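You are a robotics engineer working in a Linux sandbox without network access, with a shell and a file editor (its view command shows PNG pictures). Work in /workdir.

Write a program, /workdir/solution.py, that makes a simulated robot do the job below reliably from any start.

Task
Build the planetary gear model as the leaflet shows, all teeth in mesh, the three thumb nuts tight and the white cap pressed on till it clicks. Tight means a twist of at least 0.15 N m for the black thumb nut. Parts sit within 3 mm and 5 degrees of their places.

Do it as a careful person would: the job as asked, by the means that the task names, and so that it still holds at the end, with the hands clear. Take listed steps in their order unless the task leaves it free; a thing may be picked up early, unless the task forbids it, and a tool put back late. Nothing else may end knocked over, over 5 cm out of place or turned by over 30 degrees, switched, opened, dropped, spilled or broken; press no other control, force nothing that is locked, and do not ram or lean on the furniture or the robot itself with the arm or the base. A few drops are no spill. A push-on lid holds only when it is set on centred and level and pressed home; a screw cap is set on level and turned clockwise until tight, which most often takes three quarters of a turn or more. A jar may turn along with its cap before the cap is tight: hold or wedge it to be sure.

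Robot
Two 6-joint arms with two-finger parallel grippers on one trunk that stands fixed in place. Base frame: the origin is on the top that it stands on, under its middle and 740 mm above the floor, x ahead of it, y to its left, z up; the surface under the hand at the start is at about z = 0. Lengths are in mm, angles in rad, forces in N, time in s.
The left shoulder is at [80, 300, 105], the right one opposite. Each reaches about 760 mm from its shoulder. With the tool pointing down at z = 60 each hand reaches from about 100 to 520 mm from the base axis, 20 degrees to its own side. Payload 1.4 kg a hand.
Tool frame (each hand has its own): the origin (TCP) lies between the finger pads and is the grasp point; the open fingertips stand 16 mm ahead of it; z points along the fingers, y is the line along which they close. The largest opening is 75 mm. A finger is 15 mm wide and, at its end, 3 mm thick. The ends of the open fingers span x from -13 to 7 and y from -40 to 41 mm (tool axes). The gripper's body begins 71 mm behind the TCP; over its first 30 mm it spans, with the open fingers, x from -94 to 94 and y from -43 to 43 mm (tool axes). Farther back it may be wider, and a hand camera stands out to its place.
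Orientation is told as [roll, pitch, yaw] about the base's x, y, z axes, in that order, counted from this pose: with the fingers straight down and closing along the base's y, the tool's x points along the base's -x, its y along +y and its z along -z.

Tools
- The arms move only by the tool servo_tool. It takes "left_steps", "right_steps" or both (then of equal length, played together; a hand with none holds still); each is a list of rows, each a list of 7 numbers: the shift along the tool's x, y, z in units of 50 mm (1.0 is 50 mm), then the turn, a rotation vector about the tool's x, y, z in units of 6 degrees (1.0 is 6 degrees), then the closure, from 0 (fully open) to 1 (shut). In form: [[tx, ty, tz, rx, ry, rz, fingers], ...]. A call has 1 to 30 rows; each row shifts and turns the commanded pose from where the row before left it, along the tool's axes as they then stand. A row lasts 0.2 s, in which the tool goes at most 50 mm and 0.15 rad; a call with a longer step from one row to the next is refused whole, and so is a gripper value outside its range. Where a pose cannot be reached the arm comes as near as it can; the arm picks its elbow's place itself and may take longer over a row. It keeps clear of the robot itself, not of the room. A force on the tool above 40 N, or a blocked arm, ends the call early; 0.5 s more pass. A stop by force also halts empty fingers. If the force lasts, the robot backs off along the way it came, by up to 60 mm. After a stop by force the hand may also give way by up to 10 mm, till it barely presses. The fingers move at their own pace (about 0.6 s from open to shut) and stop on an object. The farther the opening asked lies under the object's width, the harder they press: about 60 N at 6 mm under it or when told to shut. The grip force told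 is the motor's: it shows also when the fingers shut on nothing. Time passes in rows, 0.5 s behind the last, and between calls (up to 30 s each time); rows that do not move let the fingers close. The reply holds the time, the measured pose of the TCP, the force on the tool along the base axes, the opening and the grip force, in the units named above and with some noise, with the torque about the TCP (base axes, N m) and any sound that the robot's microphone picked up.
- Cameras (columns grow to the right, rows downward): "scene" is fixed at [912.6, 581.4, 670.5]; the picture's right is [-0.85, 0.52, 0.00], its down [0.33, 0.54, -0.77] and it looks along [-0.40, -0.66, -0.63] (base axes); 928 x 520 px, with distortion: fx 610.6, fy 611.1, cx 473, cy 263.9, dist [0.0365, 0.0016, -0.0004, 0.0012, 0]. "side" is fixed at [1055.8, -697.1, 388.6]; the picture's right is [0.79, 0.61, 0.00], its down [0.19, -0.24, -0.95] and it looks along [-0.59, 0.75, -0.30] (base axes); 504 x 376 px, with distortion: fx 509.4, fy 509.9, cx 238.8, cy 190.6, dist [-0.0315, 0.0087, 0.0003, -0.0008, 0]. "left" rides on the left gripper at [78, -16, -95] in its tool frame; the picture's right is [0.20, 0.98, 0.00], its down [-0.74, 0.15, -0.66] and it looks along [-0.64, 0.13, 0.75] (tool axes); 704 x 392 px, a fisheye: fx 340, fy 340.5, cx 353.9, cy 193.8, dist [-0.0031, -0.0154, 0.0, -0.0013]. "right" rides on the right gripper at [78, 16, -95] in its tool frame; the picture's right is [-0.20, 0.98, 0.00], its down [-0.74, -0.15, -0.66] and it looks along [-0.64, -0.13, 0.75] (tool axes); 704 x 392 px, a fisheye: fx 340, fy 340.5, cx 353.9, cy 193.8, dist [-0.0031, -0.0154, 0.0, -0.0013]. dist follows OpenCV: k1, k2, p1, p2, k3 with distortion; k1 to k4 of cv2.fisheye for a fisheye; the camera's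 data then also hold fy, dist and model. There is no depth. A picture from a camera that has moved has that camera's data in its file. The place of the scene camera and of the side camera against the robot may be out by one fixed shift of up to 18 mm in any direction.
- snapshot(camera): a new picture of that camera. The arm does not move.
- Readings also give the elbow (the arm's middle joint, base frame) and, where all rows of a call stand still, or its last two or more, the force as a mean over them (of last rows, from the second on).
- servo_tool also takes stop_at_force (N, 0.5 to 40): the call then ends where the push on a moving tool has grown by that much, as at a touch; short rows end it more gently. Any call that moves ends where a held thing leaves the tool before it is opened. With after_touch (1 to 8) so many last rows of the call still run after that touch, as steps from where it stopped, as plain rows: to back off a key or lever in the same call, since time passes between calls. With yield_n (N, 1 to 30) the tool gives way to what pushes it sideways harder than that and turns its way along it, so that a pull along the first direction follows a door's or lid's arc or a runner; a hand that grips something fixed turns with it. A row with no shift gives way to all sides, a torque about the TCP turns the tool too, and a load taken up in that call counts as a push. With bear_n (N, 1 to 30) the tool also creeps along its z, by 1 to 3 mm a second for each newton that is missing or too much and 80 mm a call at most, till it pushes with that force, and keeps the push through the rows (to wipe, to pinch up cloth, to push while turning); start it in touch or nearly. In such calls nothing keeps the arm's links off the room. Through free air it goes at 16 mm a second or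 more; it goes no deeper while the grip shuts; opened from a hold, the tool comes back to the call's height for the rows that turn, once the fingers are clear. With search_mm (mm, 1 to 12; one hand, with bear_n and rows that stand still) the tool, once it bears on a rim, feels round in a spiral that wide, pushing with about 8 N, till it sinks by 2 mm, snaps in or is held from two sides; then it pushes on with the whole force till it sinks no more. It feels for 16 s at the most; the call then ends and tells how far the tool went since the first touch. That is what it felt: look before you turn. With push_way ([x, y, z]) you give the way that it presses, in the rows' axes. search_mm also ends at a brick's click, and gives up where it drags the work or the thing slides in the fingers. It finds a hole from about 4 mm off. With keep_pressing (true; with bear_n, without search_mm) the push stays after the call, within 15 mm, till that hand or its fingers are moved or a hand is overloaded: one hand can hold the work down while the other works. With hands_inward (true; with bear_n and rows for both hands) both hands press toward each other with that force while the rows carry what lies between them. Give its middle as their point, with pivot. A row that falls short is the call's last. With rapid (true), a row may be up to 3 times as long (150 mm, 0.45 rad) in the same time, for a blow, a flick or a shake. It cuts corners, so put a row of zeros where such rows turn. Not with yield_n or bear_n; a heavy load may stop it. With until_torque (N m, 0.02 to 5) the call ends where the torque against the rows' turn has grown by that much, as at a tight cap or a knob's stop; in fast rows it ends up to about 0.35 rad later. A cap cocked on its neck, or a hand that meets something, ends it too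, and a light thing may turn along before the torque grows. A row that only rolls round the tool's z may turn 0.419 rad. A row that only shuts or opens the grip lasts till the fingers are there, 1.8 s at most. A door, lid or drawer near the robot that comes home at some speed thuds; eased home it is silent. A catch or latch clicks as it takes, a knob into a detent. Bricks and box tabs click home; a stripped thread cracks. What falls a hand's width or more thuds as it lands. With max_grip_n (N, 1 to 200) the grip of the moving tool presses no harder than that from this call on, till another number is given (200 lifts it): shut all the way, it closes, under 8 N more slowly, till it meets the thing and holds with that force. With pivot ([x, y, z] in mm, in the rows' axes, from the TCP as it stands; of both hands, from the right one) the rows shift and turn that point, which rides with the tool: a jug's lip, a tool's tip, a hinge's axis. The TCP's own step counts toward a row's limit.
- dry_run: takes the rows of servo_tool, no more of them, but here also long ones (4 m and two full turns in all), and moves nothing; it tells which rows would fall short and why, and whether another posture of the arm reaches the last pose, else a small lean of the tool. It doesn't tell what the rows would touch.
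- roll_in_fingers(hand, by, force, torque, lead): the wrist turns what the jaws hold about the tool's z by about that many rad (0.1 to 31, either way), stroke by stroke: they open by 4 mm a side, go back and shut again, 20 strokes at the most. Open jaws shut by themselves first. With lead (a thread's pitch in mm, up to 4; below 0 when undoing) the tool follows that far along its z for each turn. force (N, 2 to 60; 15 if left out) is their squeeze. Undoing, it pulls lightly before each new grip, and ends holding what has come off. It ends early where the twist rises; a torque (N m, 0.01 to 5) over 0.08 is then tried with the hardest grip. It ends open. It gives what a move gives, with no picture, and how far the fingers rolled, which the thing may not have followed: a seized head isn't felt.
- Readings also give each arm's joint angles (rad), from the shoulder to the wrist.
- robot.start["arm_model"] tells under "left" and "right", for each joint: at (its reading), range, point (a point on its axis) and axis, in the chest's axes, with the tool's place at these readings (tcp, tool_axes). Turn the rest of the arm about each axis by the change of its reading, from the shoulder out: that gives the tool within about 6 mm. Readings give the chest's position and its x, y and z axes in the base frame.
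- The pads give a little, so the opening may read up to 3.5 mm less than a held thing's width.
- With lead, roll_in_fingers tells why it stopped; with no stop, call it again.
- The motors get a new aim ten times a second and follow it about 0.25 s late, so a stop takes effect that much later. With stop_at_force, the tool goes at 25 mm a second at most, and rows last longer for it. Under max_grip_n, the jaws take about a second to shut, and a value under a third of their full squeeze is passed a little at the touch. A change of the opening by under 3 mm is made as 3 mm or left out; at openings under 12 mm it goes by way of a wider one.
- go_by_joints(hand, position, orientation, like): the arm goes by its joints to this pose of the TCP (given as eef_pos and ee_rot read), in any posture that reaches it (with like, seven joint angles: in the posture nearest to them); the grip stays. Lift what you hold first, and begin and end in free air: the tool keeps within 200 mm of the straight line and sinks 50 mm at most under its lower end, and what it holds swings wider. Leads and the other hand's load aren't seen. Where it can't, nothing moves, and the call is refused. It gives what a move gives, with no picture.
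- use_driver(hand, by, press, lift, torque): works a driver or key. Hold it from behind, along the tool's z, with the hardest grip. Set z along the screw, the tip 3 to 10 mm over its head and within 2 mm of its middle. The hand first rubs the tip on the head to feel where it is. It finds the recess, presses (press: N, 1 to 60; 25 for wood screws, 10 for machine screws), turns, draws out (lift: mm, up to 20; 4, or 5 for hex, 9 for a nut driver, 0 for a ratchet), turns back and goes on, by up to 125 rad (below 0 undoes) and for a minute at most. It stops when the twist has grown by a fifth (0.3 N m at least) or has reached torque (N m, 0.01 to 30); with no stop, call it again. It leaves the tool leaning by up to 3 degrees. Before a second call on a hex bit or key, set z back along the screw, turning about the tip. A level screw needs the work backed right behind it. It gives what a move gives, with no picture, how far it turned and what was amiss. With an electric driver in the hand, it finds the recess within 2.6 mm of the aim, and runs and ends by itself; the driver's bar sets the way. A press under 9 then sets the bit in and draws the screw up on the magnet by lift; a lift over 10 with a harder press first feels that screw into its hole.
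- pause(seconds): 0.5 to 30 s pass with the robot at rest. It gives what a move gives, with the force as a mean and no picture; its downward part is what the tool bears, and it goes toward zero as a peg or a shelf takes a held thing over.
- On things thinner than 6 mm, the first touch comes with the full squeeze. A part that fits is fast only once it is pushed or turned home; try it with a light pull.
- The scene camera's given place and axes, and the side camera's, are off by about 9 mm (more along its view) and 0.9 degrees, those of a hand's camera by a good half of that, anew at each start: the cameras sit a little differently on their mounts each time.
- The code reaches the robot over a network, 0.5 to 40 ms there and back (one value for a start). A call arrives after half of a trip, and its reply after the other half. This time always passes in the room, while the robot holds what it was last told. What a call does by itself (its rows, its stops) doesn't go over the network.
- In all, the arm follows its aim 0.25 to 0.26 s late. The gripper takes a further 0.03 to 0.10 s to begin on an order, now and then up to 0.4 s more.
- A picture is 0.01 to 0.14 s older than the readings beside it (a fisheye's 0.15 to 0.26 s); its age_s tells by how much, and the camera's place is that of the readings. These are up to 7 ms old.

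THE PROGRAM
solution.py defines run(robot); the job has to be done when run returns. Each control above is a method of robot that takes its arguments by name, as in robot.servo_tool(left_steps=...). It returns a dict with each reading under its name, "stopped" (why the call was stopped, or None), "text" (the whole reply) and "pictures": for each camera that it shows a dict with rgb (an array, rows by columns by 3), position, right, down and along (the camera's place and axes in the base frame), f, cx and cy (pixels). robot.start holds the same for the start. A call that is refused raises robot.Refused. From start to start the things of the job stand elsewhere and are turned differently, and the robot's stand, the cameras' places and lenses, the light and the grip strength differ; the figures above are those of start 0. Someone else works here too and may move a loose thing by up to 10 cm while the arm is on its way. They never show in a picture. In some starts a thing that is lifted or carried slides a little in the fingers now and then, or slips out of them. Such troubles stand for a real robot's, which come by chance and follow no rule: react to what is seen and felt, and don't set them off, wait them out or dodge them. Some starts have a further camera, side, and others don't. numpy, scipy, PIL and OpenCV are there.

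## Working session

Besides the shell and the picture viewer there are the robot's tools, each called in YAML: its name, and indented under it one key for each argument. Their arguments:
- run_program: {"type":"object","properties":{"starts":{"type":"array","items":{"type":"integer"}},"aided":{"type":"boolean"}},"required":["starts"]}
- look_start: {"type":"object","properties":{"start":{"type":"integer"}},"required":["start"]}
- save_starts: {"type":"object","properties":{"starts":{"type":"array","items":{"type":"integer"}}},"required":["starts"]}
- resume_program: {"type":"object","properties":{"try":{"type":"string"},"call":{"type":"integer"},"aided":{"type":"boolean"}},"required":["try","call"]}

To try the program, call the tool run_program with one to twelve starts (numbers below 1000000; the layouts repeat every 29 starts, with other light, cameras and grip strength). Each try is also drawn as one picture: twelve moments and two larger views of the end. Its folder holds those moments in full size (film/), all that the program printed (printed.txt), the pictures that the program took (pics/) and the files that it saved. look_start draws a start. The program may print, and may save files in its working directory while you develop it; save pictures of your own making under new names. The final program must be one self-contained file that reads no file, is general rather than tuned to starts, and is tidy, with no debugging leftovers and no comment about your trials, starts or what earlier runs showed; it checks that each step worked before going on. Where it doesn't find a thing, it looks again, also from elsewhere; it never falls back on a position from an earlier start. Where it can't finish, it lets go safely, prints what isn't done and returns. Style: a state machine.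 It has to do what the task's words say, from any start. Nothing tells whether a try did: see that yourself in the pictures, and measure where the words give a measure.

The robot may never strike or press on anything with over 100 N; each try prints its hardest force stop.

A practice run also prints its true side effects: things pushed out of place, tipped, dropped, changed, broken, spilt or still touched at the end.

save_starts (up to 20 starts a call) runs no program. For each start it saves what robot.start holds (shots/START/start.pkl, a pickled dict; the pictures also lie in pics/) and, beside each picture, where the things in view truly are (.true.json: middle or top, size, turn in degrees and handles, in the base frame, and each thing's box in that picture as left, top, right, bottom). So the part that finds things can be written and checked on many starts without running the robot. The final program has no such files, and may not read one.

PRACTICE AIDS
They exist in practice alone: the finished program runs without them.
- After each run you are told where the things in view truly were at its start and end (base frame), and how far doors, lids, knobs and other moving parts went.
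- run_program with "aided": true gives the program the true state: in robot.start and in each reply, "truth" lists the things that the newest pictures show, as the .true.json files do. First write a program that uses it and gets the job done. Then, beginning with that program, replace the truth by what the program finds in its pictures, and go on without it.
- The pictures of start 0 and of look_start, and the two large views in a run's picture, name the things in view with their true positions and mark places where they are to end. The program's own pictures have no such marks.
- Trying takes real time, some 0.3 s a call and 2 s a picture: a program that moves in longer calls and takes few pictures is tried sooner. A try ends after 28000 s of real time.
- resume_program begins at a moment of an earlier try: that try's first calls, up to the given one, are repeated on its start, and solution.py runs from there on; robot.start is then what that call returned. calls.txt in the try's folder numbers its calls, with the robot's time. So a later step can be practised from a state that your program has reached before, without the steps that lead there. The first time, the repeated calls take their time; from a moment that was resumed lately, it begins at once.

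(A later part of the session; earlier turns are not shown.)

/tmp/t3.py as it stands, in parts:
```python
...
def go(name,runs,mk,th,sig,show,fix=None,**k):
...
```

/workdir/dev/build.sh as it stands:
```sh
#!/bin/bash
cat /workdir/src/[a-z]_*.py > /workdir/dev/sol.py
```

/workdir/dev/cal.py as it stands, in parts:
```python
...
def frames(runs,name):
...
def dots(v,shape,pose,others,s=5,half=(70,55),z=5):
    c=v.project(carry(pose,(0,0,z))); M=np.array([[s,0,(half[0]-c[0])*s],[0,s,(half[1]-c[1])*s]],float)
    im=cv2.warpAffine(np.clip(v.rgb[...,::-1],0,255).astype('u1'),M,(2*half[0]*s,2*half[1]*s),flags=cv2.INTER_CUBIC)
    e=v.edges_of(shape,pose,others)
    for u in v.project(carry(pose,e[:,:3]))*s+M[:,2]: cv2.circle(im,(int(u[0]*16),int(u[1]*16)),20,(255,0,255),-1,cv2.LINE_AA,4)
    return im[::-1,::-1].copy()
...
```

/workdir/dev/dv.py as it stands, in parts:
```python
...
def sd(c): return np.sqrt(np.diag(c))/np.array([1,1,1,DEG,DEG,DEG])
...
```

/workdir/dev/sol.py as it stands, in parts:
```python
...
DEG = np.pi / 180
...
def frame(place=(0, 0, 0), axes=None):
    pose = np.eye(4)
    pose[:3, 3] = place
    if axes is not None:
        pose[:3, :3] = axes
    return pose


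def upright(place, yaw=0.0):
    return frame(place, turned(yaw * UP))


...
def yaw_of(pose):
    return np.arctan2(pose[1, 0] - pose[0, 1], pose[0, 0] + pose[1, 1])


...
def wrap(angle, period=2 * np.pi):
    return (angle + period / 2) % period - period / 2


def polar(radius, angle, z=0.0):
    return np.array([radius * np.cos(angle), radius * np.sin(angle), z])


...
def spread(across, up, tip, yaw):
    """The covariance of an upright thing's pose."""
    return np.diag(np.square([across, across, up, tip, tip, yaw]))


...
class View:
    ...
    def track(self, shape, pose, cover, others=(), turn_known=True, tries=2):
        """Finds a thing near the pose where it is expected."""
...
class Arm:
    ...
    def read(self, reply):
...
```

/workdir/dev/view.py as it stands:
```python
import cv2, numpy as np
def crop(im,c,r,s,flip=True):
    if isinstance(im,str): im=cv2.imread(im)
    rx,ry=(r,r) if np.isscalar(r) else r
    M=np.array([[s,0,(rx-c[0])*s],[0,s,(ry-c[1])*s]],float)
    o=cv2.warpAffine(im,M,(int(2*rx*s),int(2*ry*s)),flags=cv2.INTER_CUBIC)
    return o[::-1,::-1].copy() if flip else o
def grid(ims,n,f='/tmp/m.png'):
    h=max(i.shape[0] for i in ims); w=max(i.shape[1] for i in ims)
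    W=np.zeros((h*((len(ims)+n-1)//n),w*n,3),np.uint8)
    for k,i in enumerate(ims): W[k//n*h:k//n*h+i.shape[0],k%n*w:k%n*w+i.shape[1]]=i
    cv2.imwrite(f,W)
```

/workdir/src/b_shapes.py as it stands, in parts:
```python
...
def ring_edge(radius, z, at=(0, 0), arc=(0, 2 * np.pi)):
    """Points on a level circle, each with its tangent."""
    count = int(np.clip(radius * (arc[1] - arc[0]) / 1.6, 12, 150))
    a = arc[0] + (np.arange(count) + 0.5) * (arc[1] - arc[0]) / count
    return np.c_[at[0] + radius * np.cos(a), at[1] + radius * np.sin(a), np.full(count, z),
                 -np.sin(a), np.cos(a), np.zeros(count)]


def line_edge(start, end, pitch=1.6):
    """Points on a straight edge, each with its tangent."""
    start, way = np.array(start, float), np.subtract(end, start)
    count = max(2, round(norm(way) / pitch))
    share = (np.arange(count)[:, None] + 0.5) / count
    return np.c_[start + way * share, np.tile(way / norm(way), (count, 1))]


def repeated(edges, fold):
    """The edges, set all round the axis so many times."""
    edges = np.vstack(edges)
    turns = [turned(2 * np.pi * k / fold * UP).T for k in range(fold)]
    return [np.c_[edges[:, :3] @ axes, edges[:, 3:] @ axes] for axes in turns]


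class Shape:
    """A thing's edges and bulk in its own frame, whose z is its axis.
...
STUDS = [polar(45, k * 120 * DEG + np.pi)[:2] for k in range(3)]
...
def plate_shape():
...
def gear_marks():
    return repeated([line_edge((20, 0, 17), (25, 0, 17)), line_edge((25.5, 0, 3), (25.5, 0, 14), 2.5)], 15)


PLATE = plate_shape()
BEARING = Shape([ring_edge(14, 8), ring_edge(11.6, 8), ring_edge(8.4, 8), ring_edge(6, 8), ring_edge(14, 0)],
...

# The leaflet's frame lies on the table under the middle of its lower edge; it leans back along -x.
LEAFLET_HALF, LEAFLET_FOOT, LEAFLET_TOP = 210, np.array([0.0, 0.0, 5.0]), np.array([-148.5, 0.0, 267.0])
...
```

View /tmp/m.png

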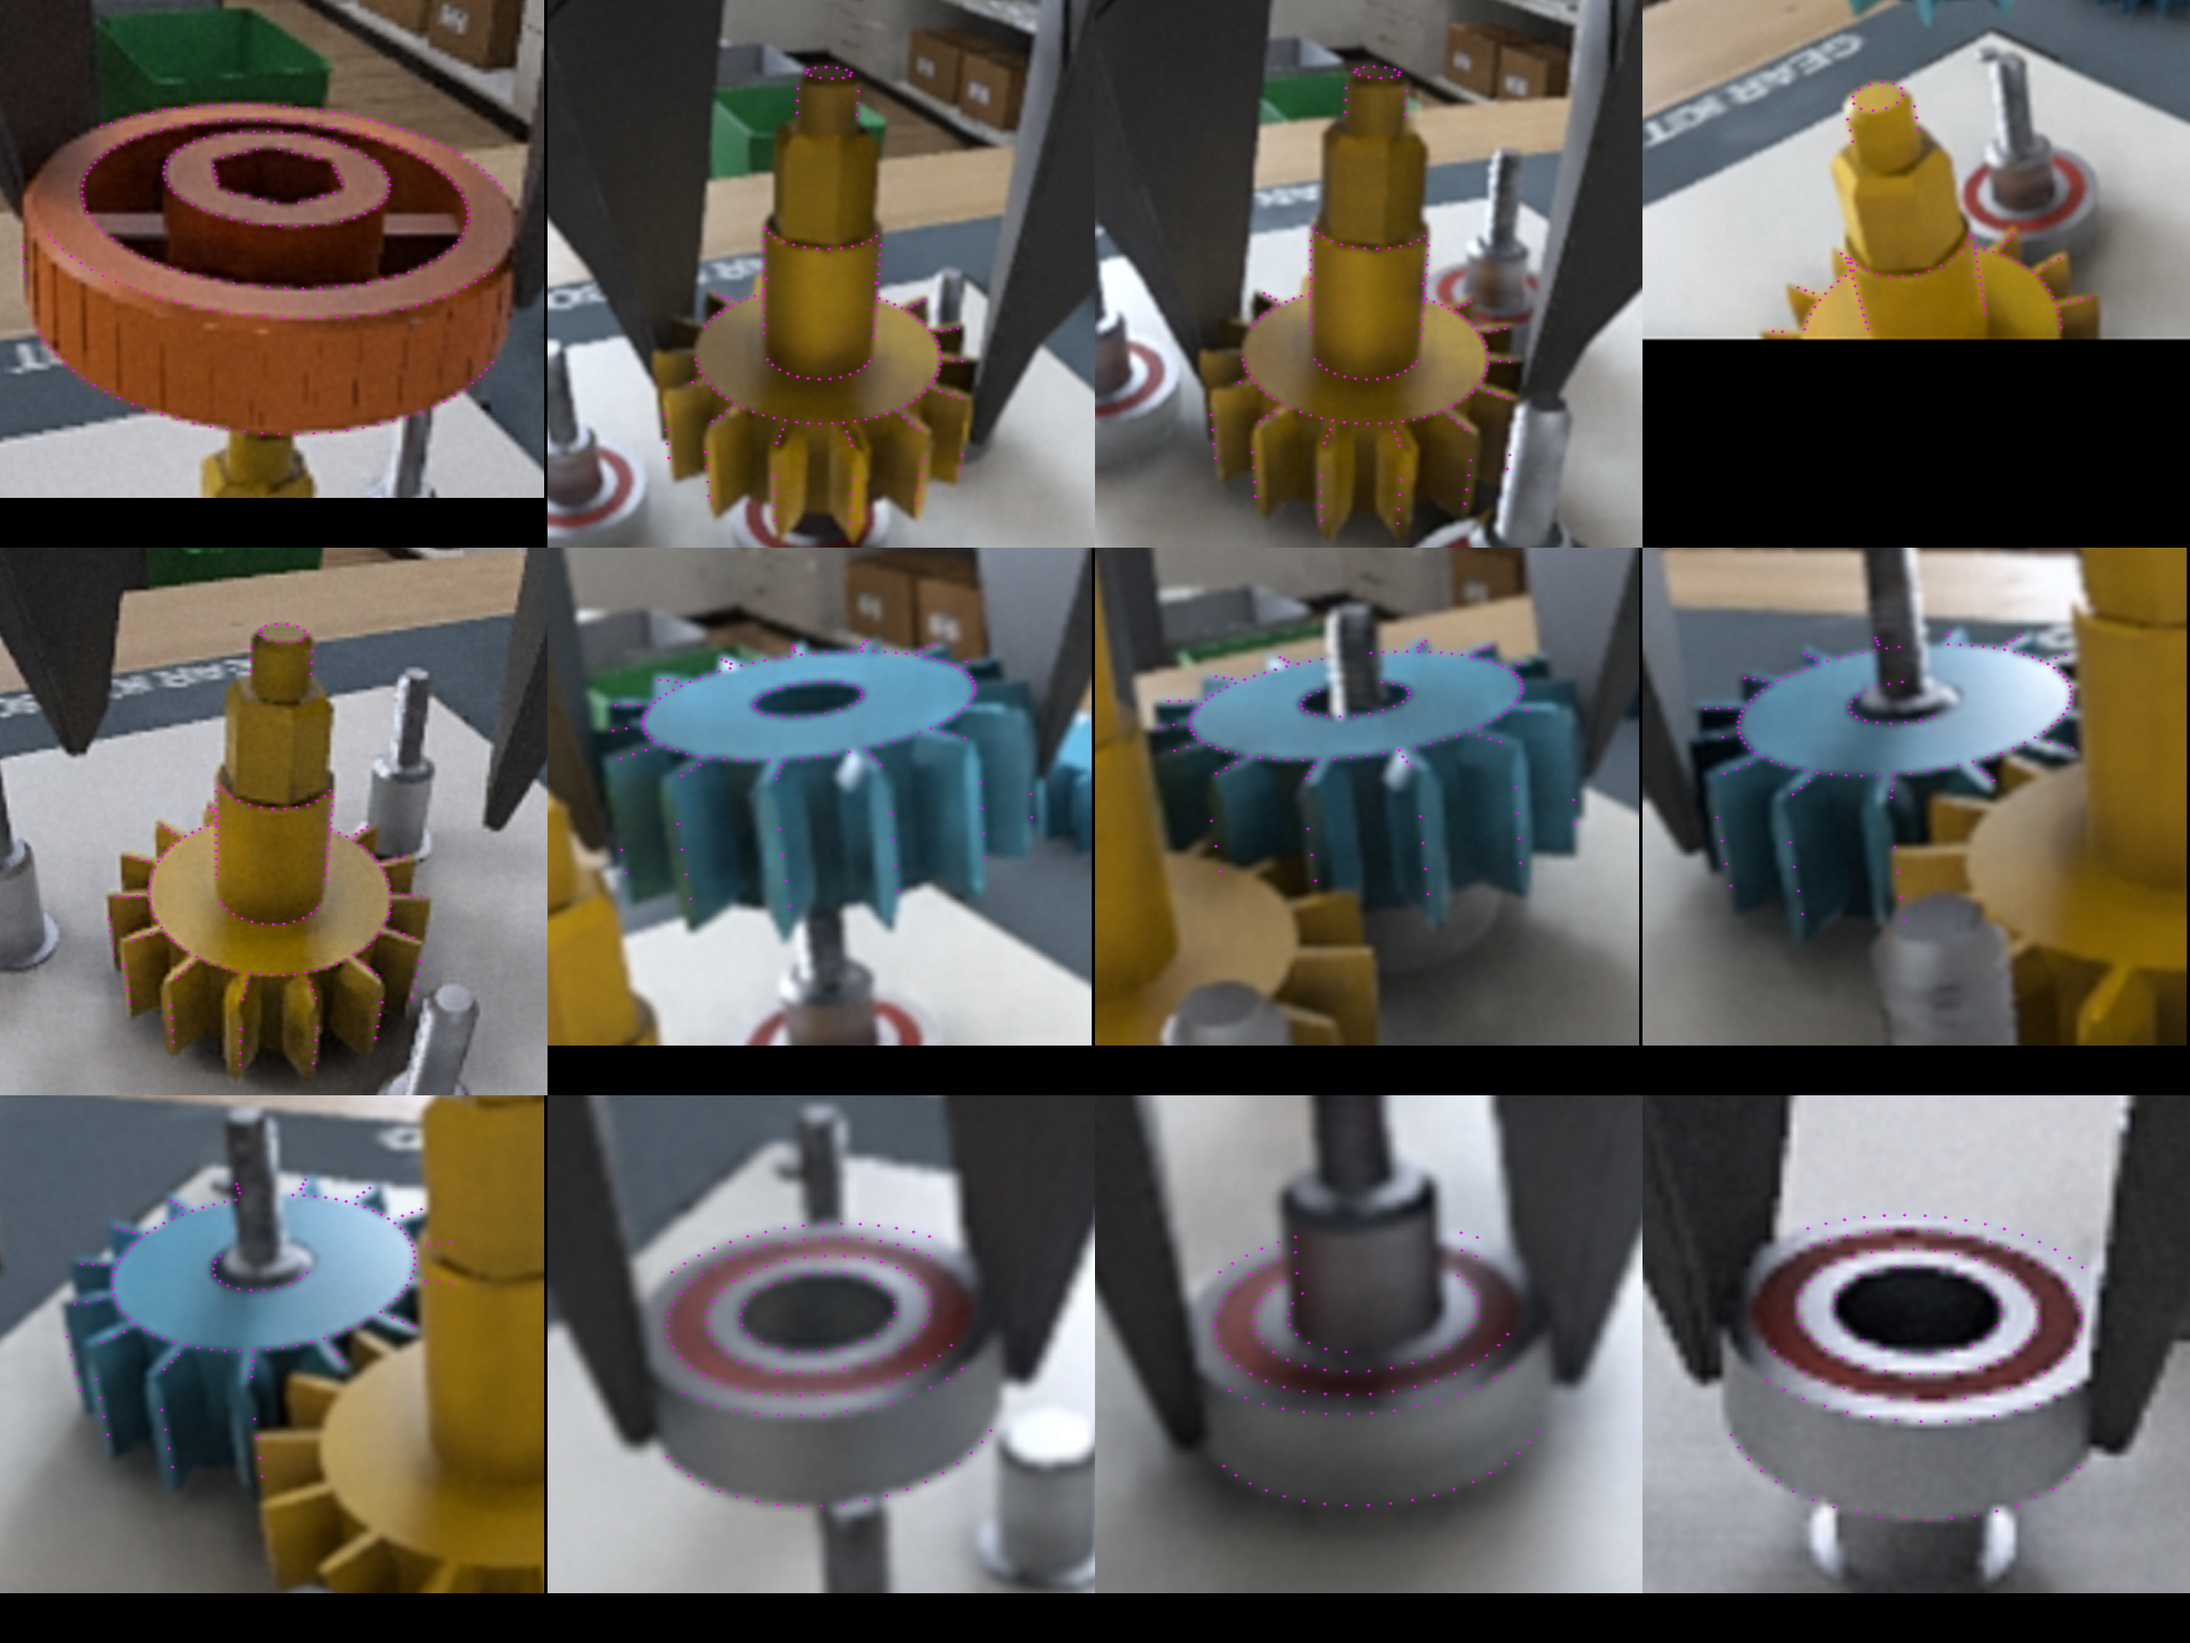

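```bash
cd /workdir; python - <<'EOF'
p='src/b_shapes.py'; s=open(p).read()
a=s.index('PLATE = plate_shape()'); b=s.index("# The leaflet's frame")
s=s[:a]+'''def carrier_rim(z):
    return [ring_edge(9.5, z, (-45, 0), (65 * DEG, 295 * DEG)), ring_edge(16, z, arc=(-28 * DEG, 28 * DEG)),
            line_edge((-17, 7.1, z), (-37, 7.1, z)), line_edge((-37, -7.1, z), (-17, -7.1, z))]


PLATE = plate_shape()
BEARING = Shape([ring_edge(radius, 8) for radius in (14.05, 11.6, 8.6, 6)], [(0, 0, 14, 1, 7)],
                [(0, 0, 13.8, 6, 0, 8)], skirts=[ring_edge(13.9, 0)])
PLANET = Shape([ring_edge(18.85, 17), ring_edge(6.15, 17)], (), [(0, 0, 25.5, 6.15, 0, 17)], gear_marks(), 15)
SUN = Shape([ring_edge(18.85, 17), ring_edge(3, 60)], [(0, 0, 8.4, 19, 36), (0, 0, 4, 53.5, 58.5)],
            [(0, 0, 25.5, 0, 0, 17), (0, 0, 8.2, 0, 17, 38), (0, 0, 6.5, 0, 38, 52), (0, 0, 3.7, 0, 52, 59.5)],
            gear_marks(), 15, [ring_edge(8.4, 17), ring_edge(8.4, 38)])
SHANK = Shape(SUN.edges, SUN.walls, SUN.tubes,
              repeated([line_edge(polar(7.5, 30 * DEG, 39), polar(7.5, 30 * DEG, 50), 1)], 6), 6, SUN.skirts)
RING = Shape([ring_edge(78, 19), ring_edge(71.3, 19)], (), [(0, 0, 77.5, 65, 0, 19)],
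             repeated([line_edge((66, 0, 19), (70.5, 0, 19))], 45), 45, [ring_edge(78, 0)])
CARRIER = Shape([ring_edge(9, 6)], (),
                [(0, 0, 14, 9, 0, 6)] + [(*(k * at), 6.5, 0, 0, 6) for at in STUDS for k in (0.4, 0.6, 0.8, 1)],
                repeated([ring_edge(3.05, 6, (-45, 0))] + carrier_rim(6), 3), 3, repeated(carrier_rim(0.1), 3))
NUT = Shape([ring_edge(11.2, 14), ring_edge(3.05, 14)], [(0, 0, 12.05, 5, 12)], [(0, 0, 11.5, 0, 4, 13.8)],
            skirts=[ring_edge(11.8, 3.9)])
WHEEL = Shape([ring_edge(26.1, 12), ring_edge(20.9, 12), ring_edge(12.15, 14)], [(0, 0, 27.3, 2, 9)],
              [(0, 0, 26, 21, 0, 11.7), (0, 0, 11.5, 0, 0, 14)],
              repeated([line_edge((6.7, -3.2, 14), (6.7, 3.2, 14))], 6), 6, [ring_edge(27, 0)])
CAP = Shape([ring_edge(7.2, 14), ring_edge(10, 11.5)], [(0, 0, 10, 1, 10.5)],
            [(0, 0, 9.8, 0, 0, 11.5), (0, 0, 7.2, 0, 0, 14)], skirts=[ring_edge(10, 0)])

'''+s[b:]
s=s.replace("line_edge((20, 0, 17), (25, 0, 17)),","line_edge((20, 0, 17), (24.5, 0, 17)),")
open(p,'w').write(s)
EOF
dev/build.sh; cat > /tmp/t5.py <<'EOF'
import sys; sys.path.insert(0,'/workdir/dev')
from cal import *
F=frames(['019_start0','019_start2'],'SUN'); ims=[]
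for f in F:
    v=f['view']; fit=v.track(SHANK,f['est'],spread(.6,.6,.5*DEG,DEG),f['others'],False,0); g=v.track(SUN,f['est'],spread(.6,.6,.5*DEG,DEG),f['others'],False,0)
    print(f['call'],'hex %.1f sup %.2f sd %.2f | teeth %.1f sup %.2f'%(wrap(yaw_of(fit.pose)/DEG-f['t']['yaw'],60),fit.support,sd(fit.cover)[5],wrap(yaw_of(g.pose)/DEG-f['t']['yaw'],24),g.support))
    ims.append(dots(v,SHANK,fit.pose,f['others'],5,(30,50),45))
grid(ims,6)
F=frames(['019_start0'],'PLANET')
print([round(wrap(yaw_of(f['view'].track(PLANET,f['est'],spread(.6,.6,.5*DEG,DEG),f['others'],False,0).pose)/DEG-f['t']['yaw'],24),1) for f in F])
EOF
python /tmp/t5.py
```

```text
406 hex -0.8 sup 0.77 sd 0.81 | teeth -4.7 sup 0.73
409 hex 0.8 sup 0.85 sd 0.63 | teeth -7.8 sup 0.81
418 hex 0.8 sup 0.85 sd 0.59 | teeth -7.5 sup 0.84
427 hex 1.1 sup 0.87 sd 0.56 | teeth -3.4 sup 0.81
432 hex 1.4 sup 0.88 sd 0.56 | teeth -7.4 sup 0.82
437 hex 0.6 sup 0.86 sd 0.62 | teeth -7.4 sup 0.79
441 hex -0.0 sup 0.91 sd 0.62 | teeth -3.5 sup 0.85
487 hex 0.5 sup 0.78 sd 0.70 | teeth -4.6 sup 0.78
666 hex 0.5 sup 0.81 sd 0.79 | teeth -4.1 sup 0.84
180 hex -0.4 sup 0.90 sd 0.50 | teeth -8.0 sup 0.88
183 hex -0.4 sup 0.80 sd 0.53 | teeth -8.0 sup 0.78
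192 hex -0.6 sup 0.86 sd 0.52 | teeth -4.4 sup 0.77
200 hex -0.7 sup 0.86 sd 0.50 | teeth -8.0 sup 0.81
205 hex -0.8 sup 0.85 sd 0.50 | teeth -4.5 sup 0.78
210 hex -0.8 sup 0.87 sd 0.50 | teeth -4.3 sup 0.78
214 hex -0.6 sup 0.92 sd 0.59 | teeth -4.8 sup 0.89
234 hex 0.6 sup 0.94 sd 0.78 | teeth -4.6 sup 0.89
[np.float64(-8.1), np.float64(-4.0), np.float64(-7.7), np.float64(-7.8), np.float64(-8.5), np.float64(-4.5), np.float64(-7.7), np.float64(-7.9), np.float64(-7.9), np.float64(-4.0), np.float64(-4.2), np.float64(-4.2), np.float64(-4.2), np.float64(-4.1), np.float64(-4.1), np.float64(-4.1), np.float64(-4.1), np.float64(-4.5), np.float64(-4.3), np.float64(-4.8), np.float64(-4.5), np.float64(-4.4), np.float64(-4.5), np.float64(-4.6), np.float64(-4.5), np.float64(-8.5), np.float64(-4.0), np.float64(-3.7), np.float64(-3.5), np.float64(-3.7), np.float64(-3.4), np.float64(-3.6), np.float64(-3.7), np.float64(-3.7), np.float64(-3.8), np.float64(-3.6), np.float64(-8.1), np.float64(-8.1), np.float64(-4.0)]
```

View /tmp/m.png

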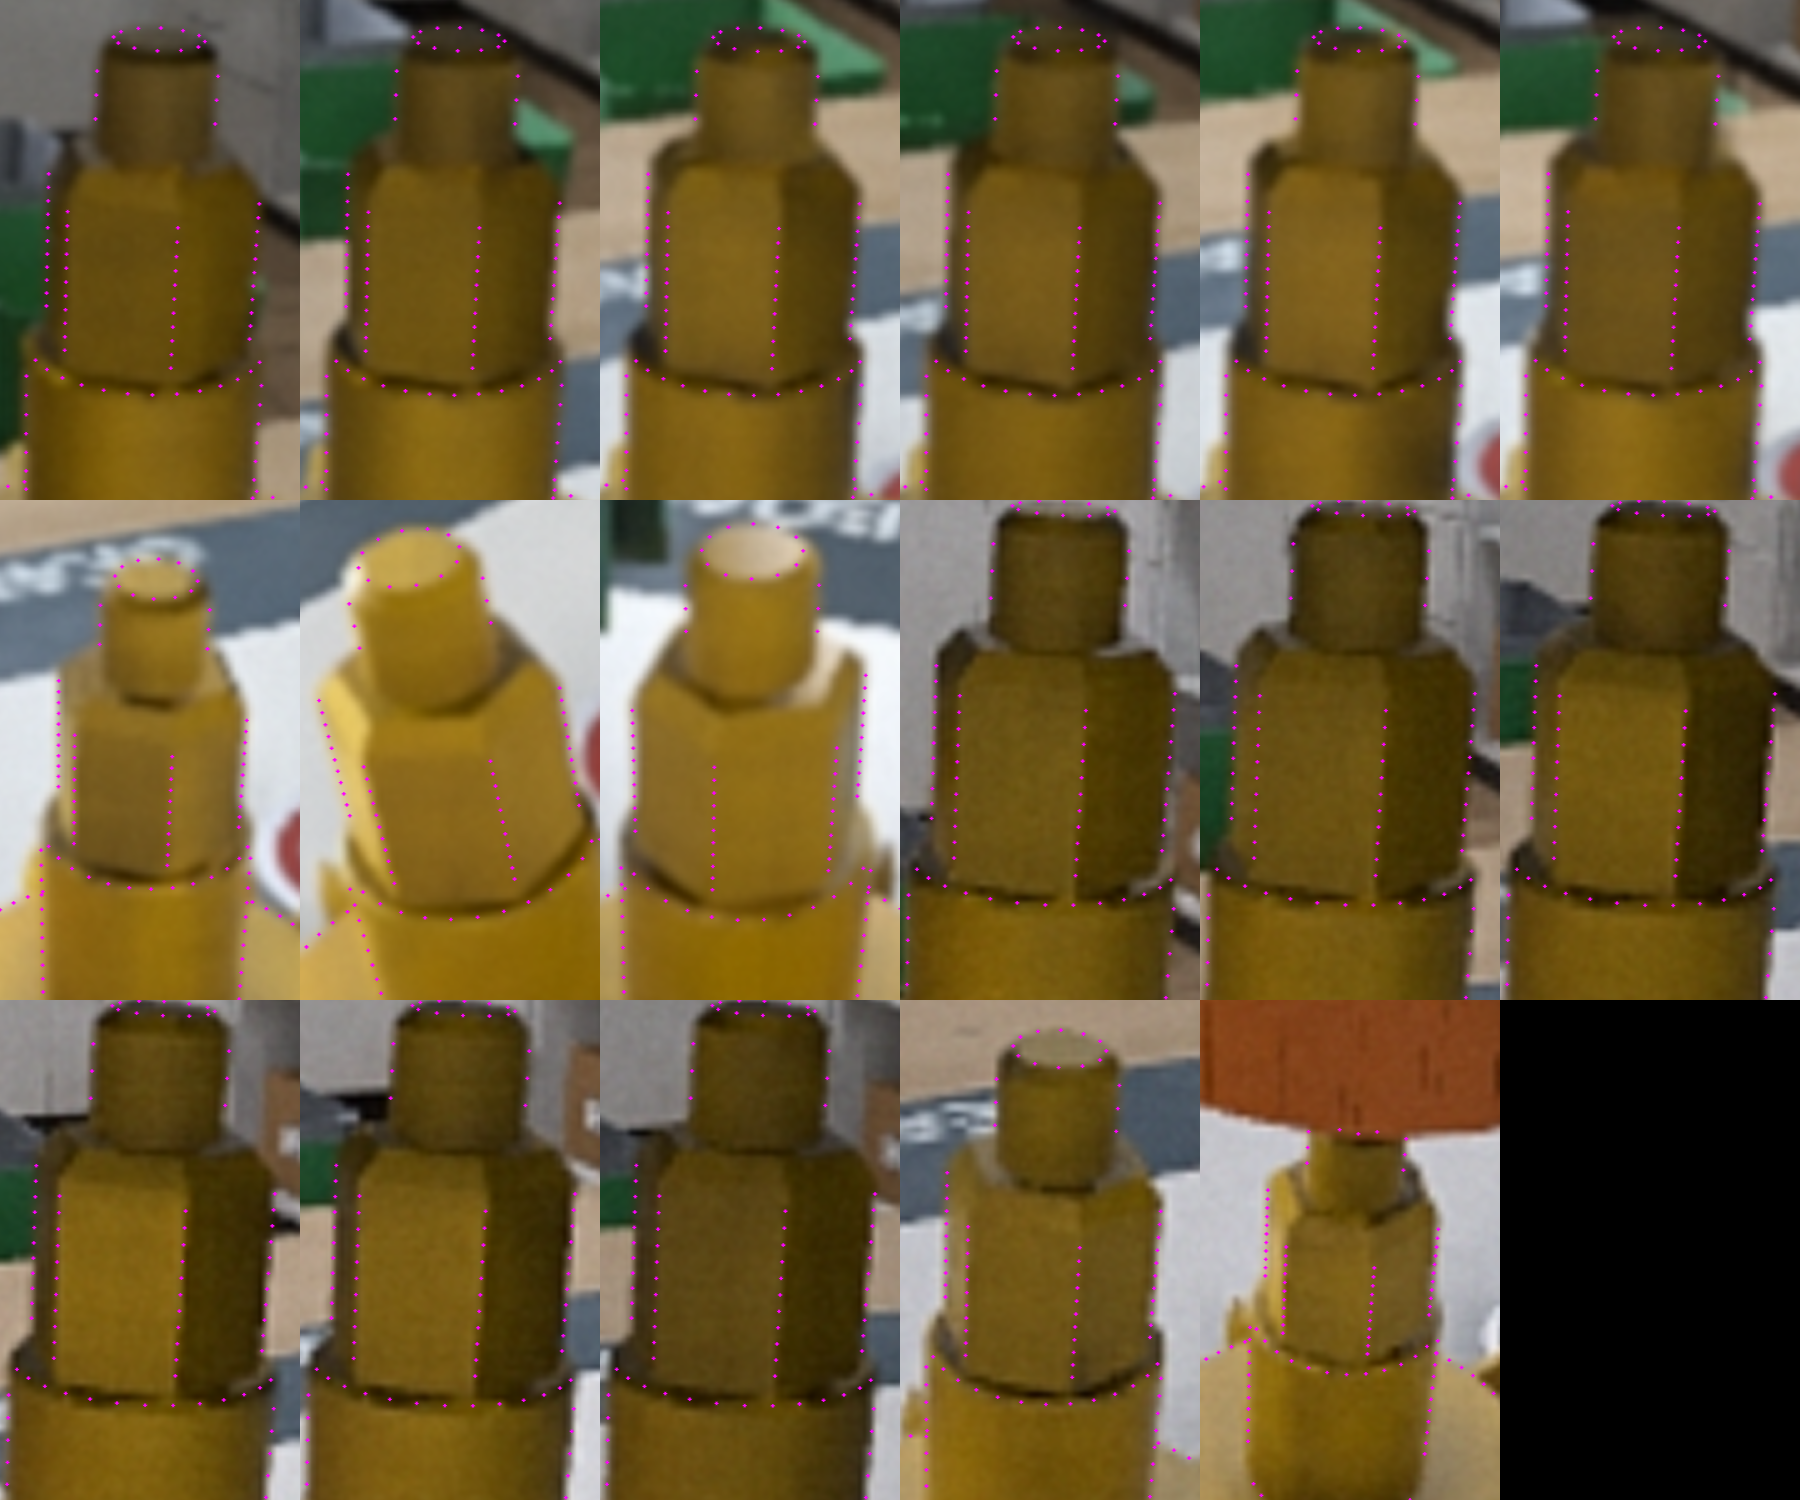

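```bash
cd /workdir; cat > /tmp/t6.py <<'EOF'
exec(open('/tmp/t3.py').read().split("def nut")[0])
def teeth(w0,w1,w2,r2,z): return repeated([e for s in(1,-1) for e in (line_edge((20,s*w0,z),(24.5,s*w1,z),2),line_edge((r2,s*w2,4),(r2,s*w2,13),3))],15)
def planet(w0,w1,w2,r2,z): return Shape(PLANET.edges,(),[(0,0,25.2,6.15,0,16.7)],teeth(w0,w1,w2,r2,z),15)
def fix(f):
    f['pose']=f['pose']@upright((0,0,0),wrap((f['t']['yaw']-6)*DEG-yaw_of(f['pose']),24*DEG)); f['prior']=(frame(f['prior'][0][:3,3],f['pose'][:3,:3]),spread(.35,.35,2*DEG,.5*DEG))
F,th=go('PLANET',['019_start0'],planet,[.6,.6,.9,25.5,17],[.5]*5,[1,8,-5,-1],fix,s=5,half=(82,75))
S=planet(*th)
print(np.array([wrap(yaw_of(f['view'].track(S,f['est'],spread(.6,.6,.5*DEG,DEG),f['others'],False,0).pose)/DEG-f['t']['yaw']+6,24) for f in F]))
G=frames(['019_start0','019_start2'],'SUN'); S=Shape(SUN.edges,SUN.walls,[(0,0,25.2,0,0,16.7),*SUN.tubes[1:]],teeth(*th),15,SUN.skirts)
print(np.array([wrap(yaw_of(f['view'].track(S,f['est'],spread(.6,.6,.5*DEG,DEG),f['others'],False,0).pose)/DEG-f['t']['yaw']+6,24) for f in G]))
grid(ims,2)
EOF
python /tmp/t6.py
```

```text
PLANET
old 39 along,across,z,support,sd: mean [ 0.15 -0.01  0.09  0.85  0.37] std [0.53 0.57 0.35 0.03 0.02]
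theta [ 0.83  0.74  1.04 25.32 17.01] 
   sd [0.03 0.03 0.01 0.02 0.01] support 0.83
new 39 along,across,z,support,sd: mean [-0.16  0.01  0.18  0.83  0.34] std [0.5  0.56 0.35 0.02 0.02]
[ 0.08 -0.21  0.52  0.39 -0.21 -0.18  0.42  0.27  0.09  0.25 -0.02  0.01 -0.28  0.03  0.1   0.06  0.01 -0.3  -0.21 -0.53 -0.33 -0.47 -0.51 -0.49 -0.59 -0.45 -0.19 -0.03  0.4   0.41  0.3   0.12  0.15
  0.28  0.09  0.23  0.18  0.12  0.22]
[-0.57  0.22  0.5   0.5   0.53  0.65  0.39 -0.38  0.03 -0.07 -0.3  -0.43 -0.5  -0.54 -0.47 -0.65 -0.39]
```

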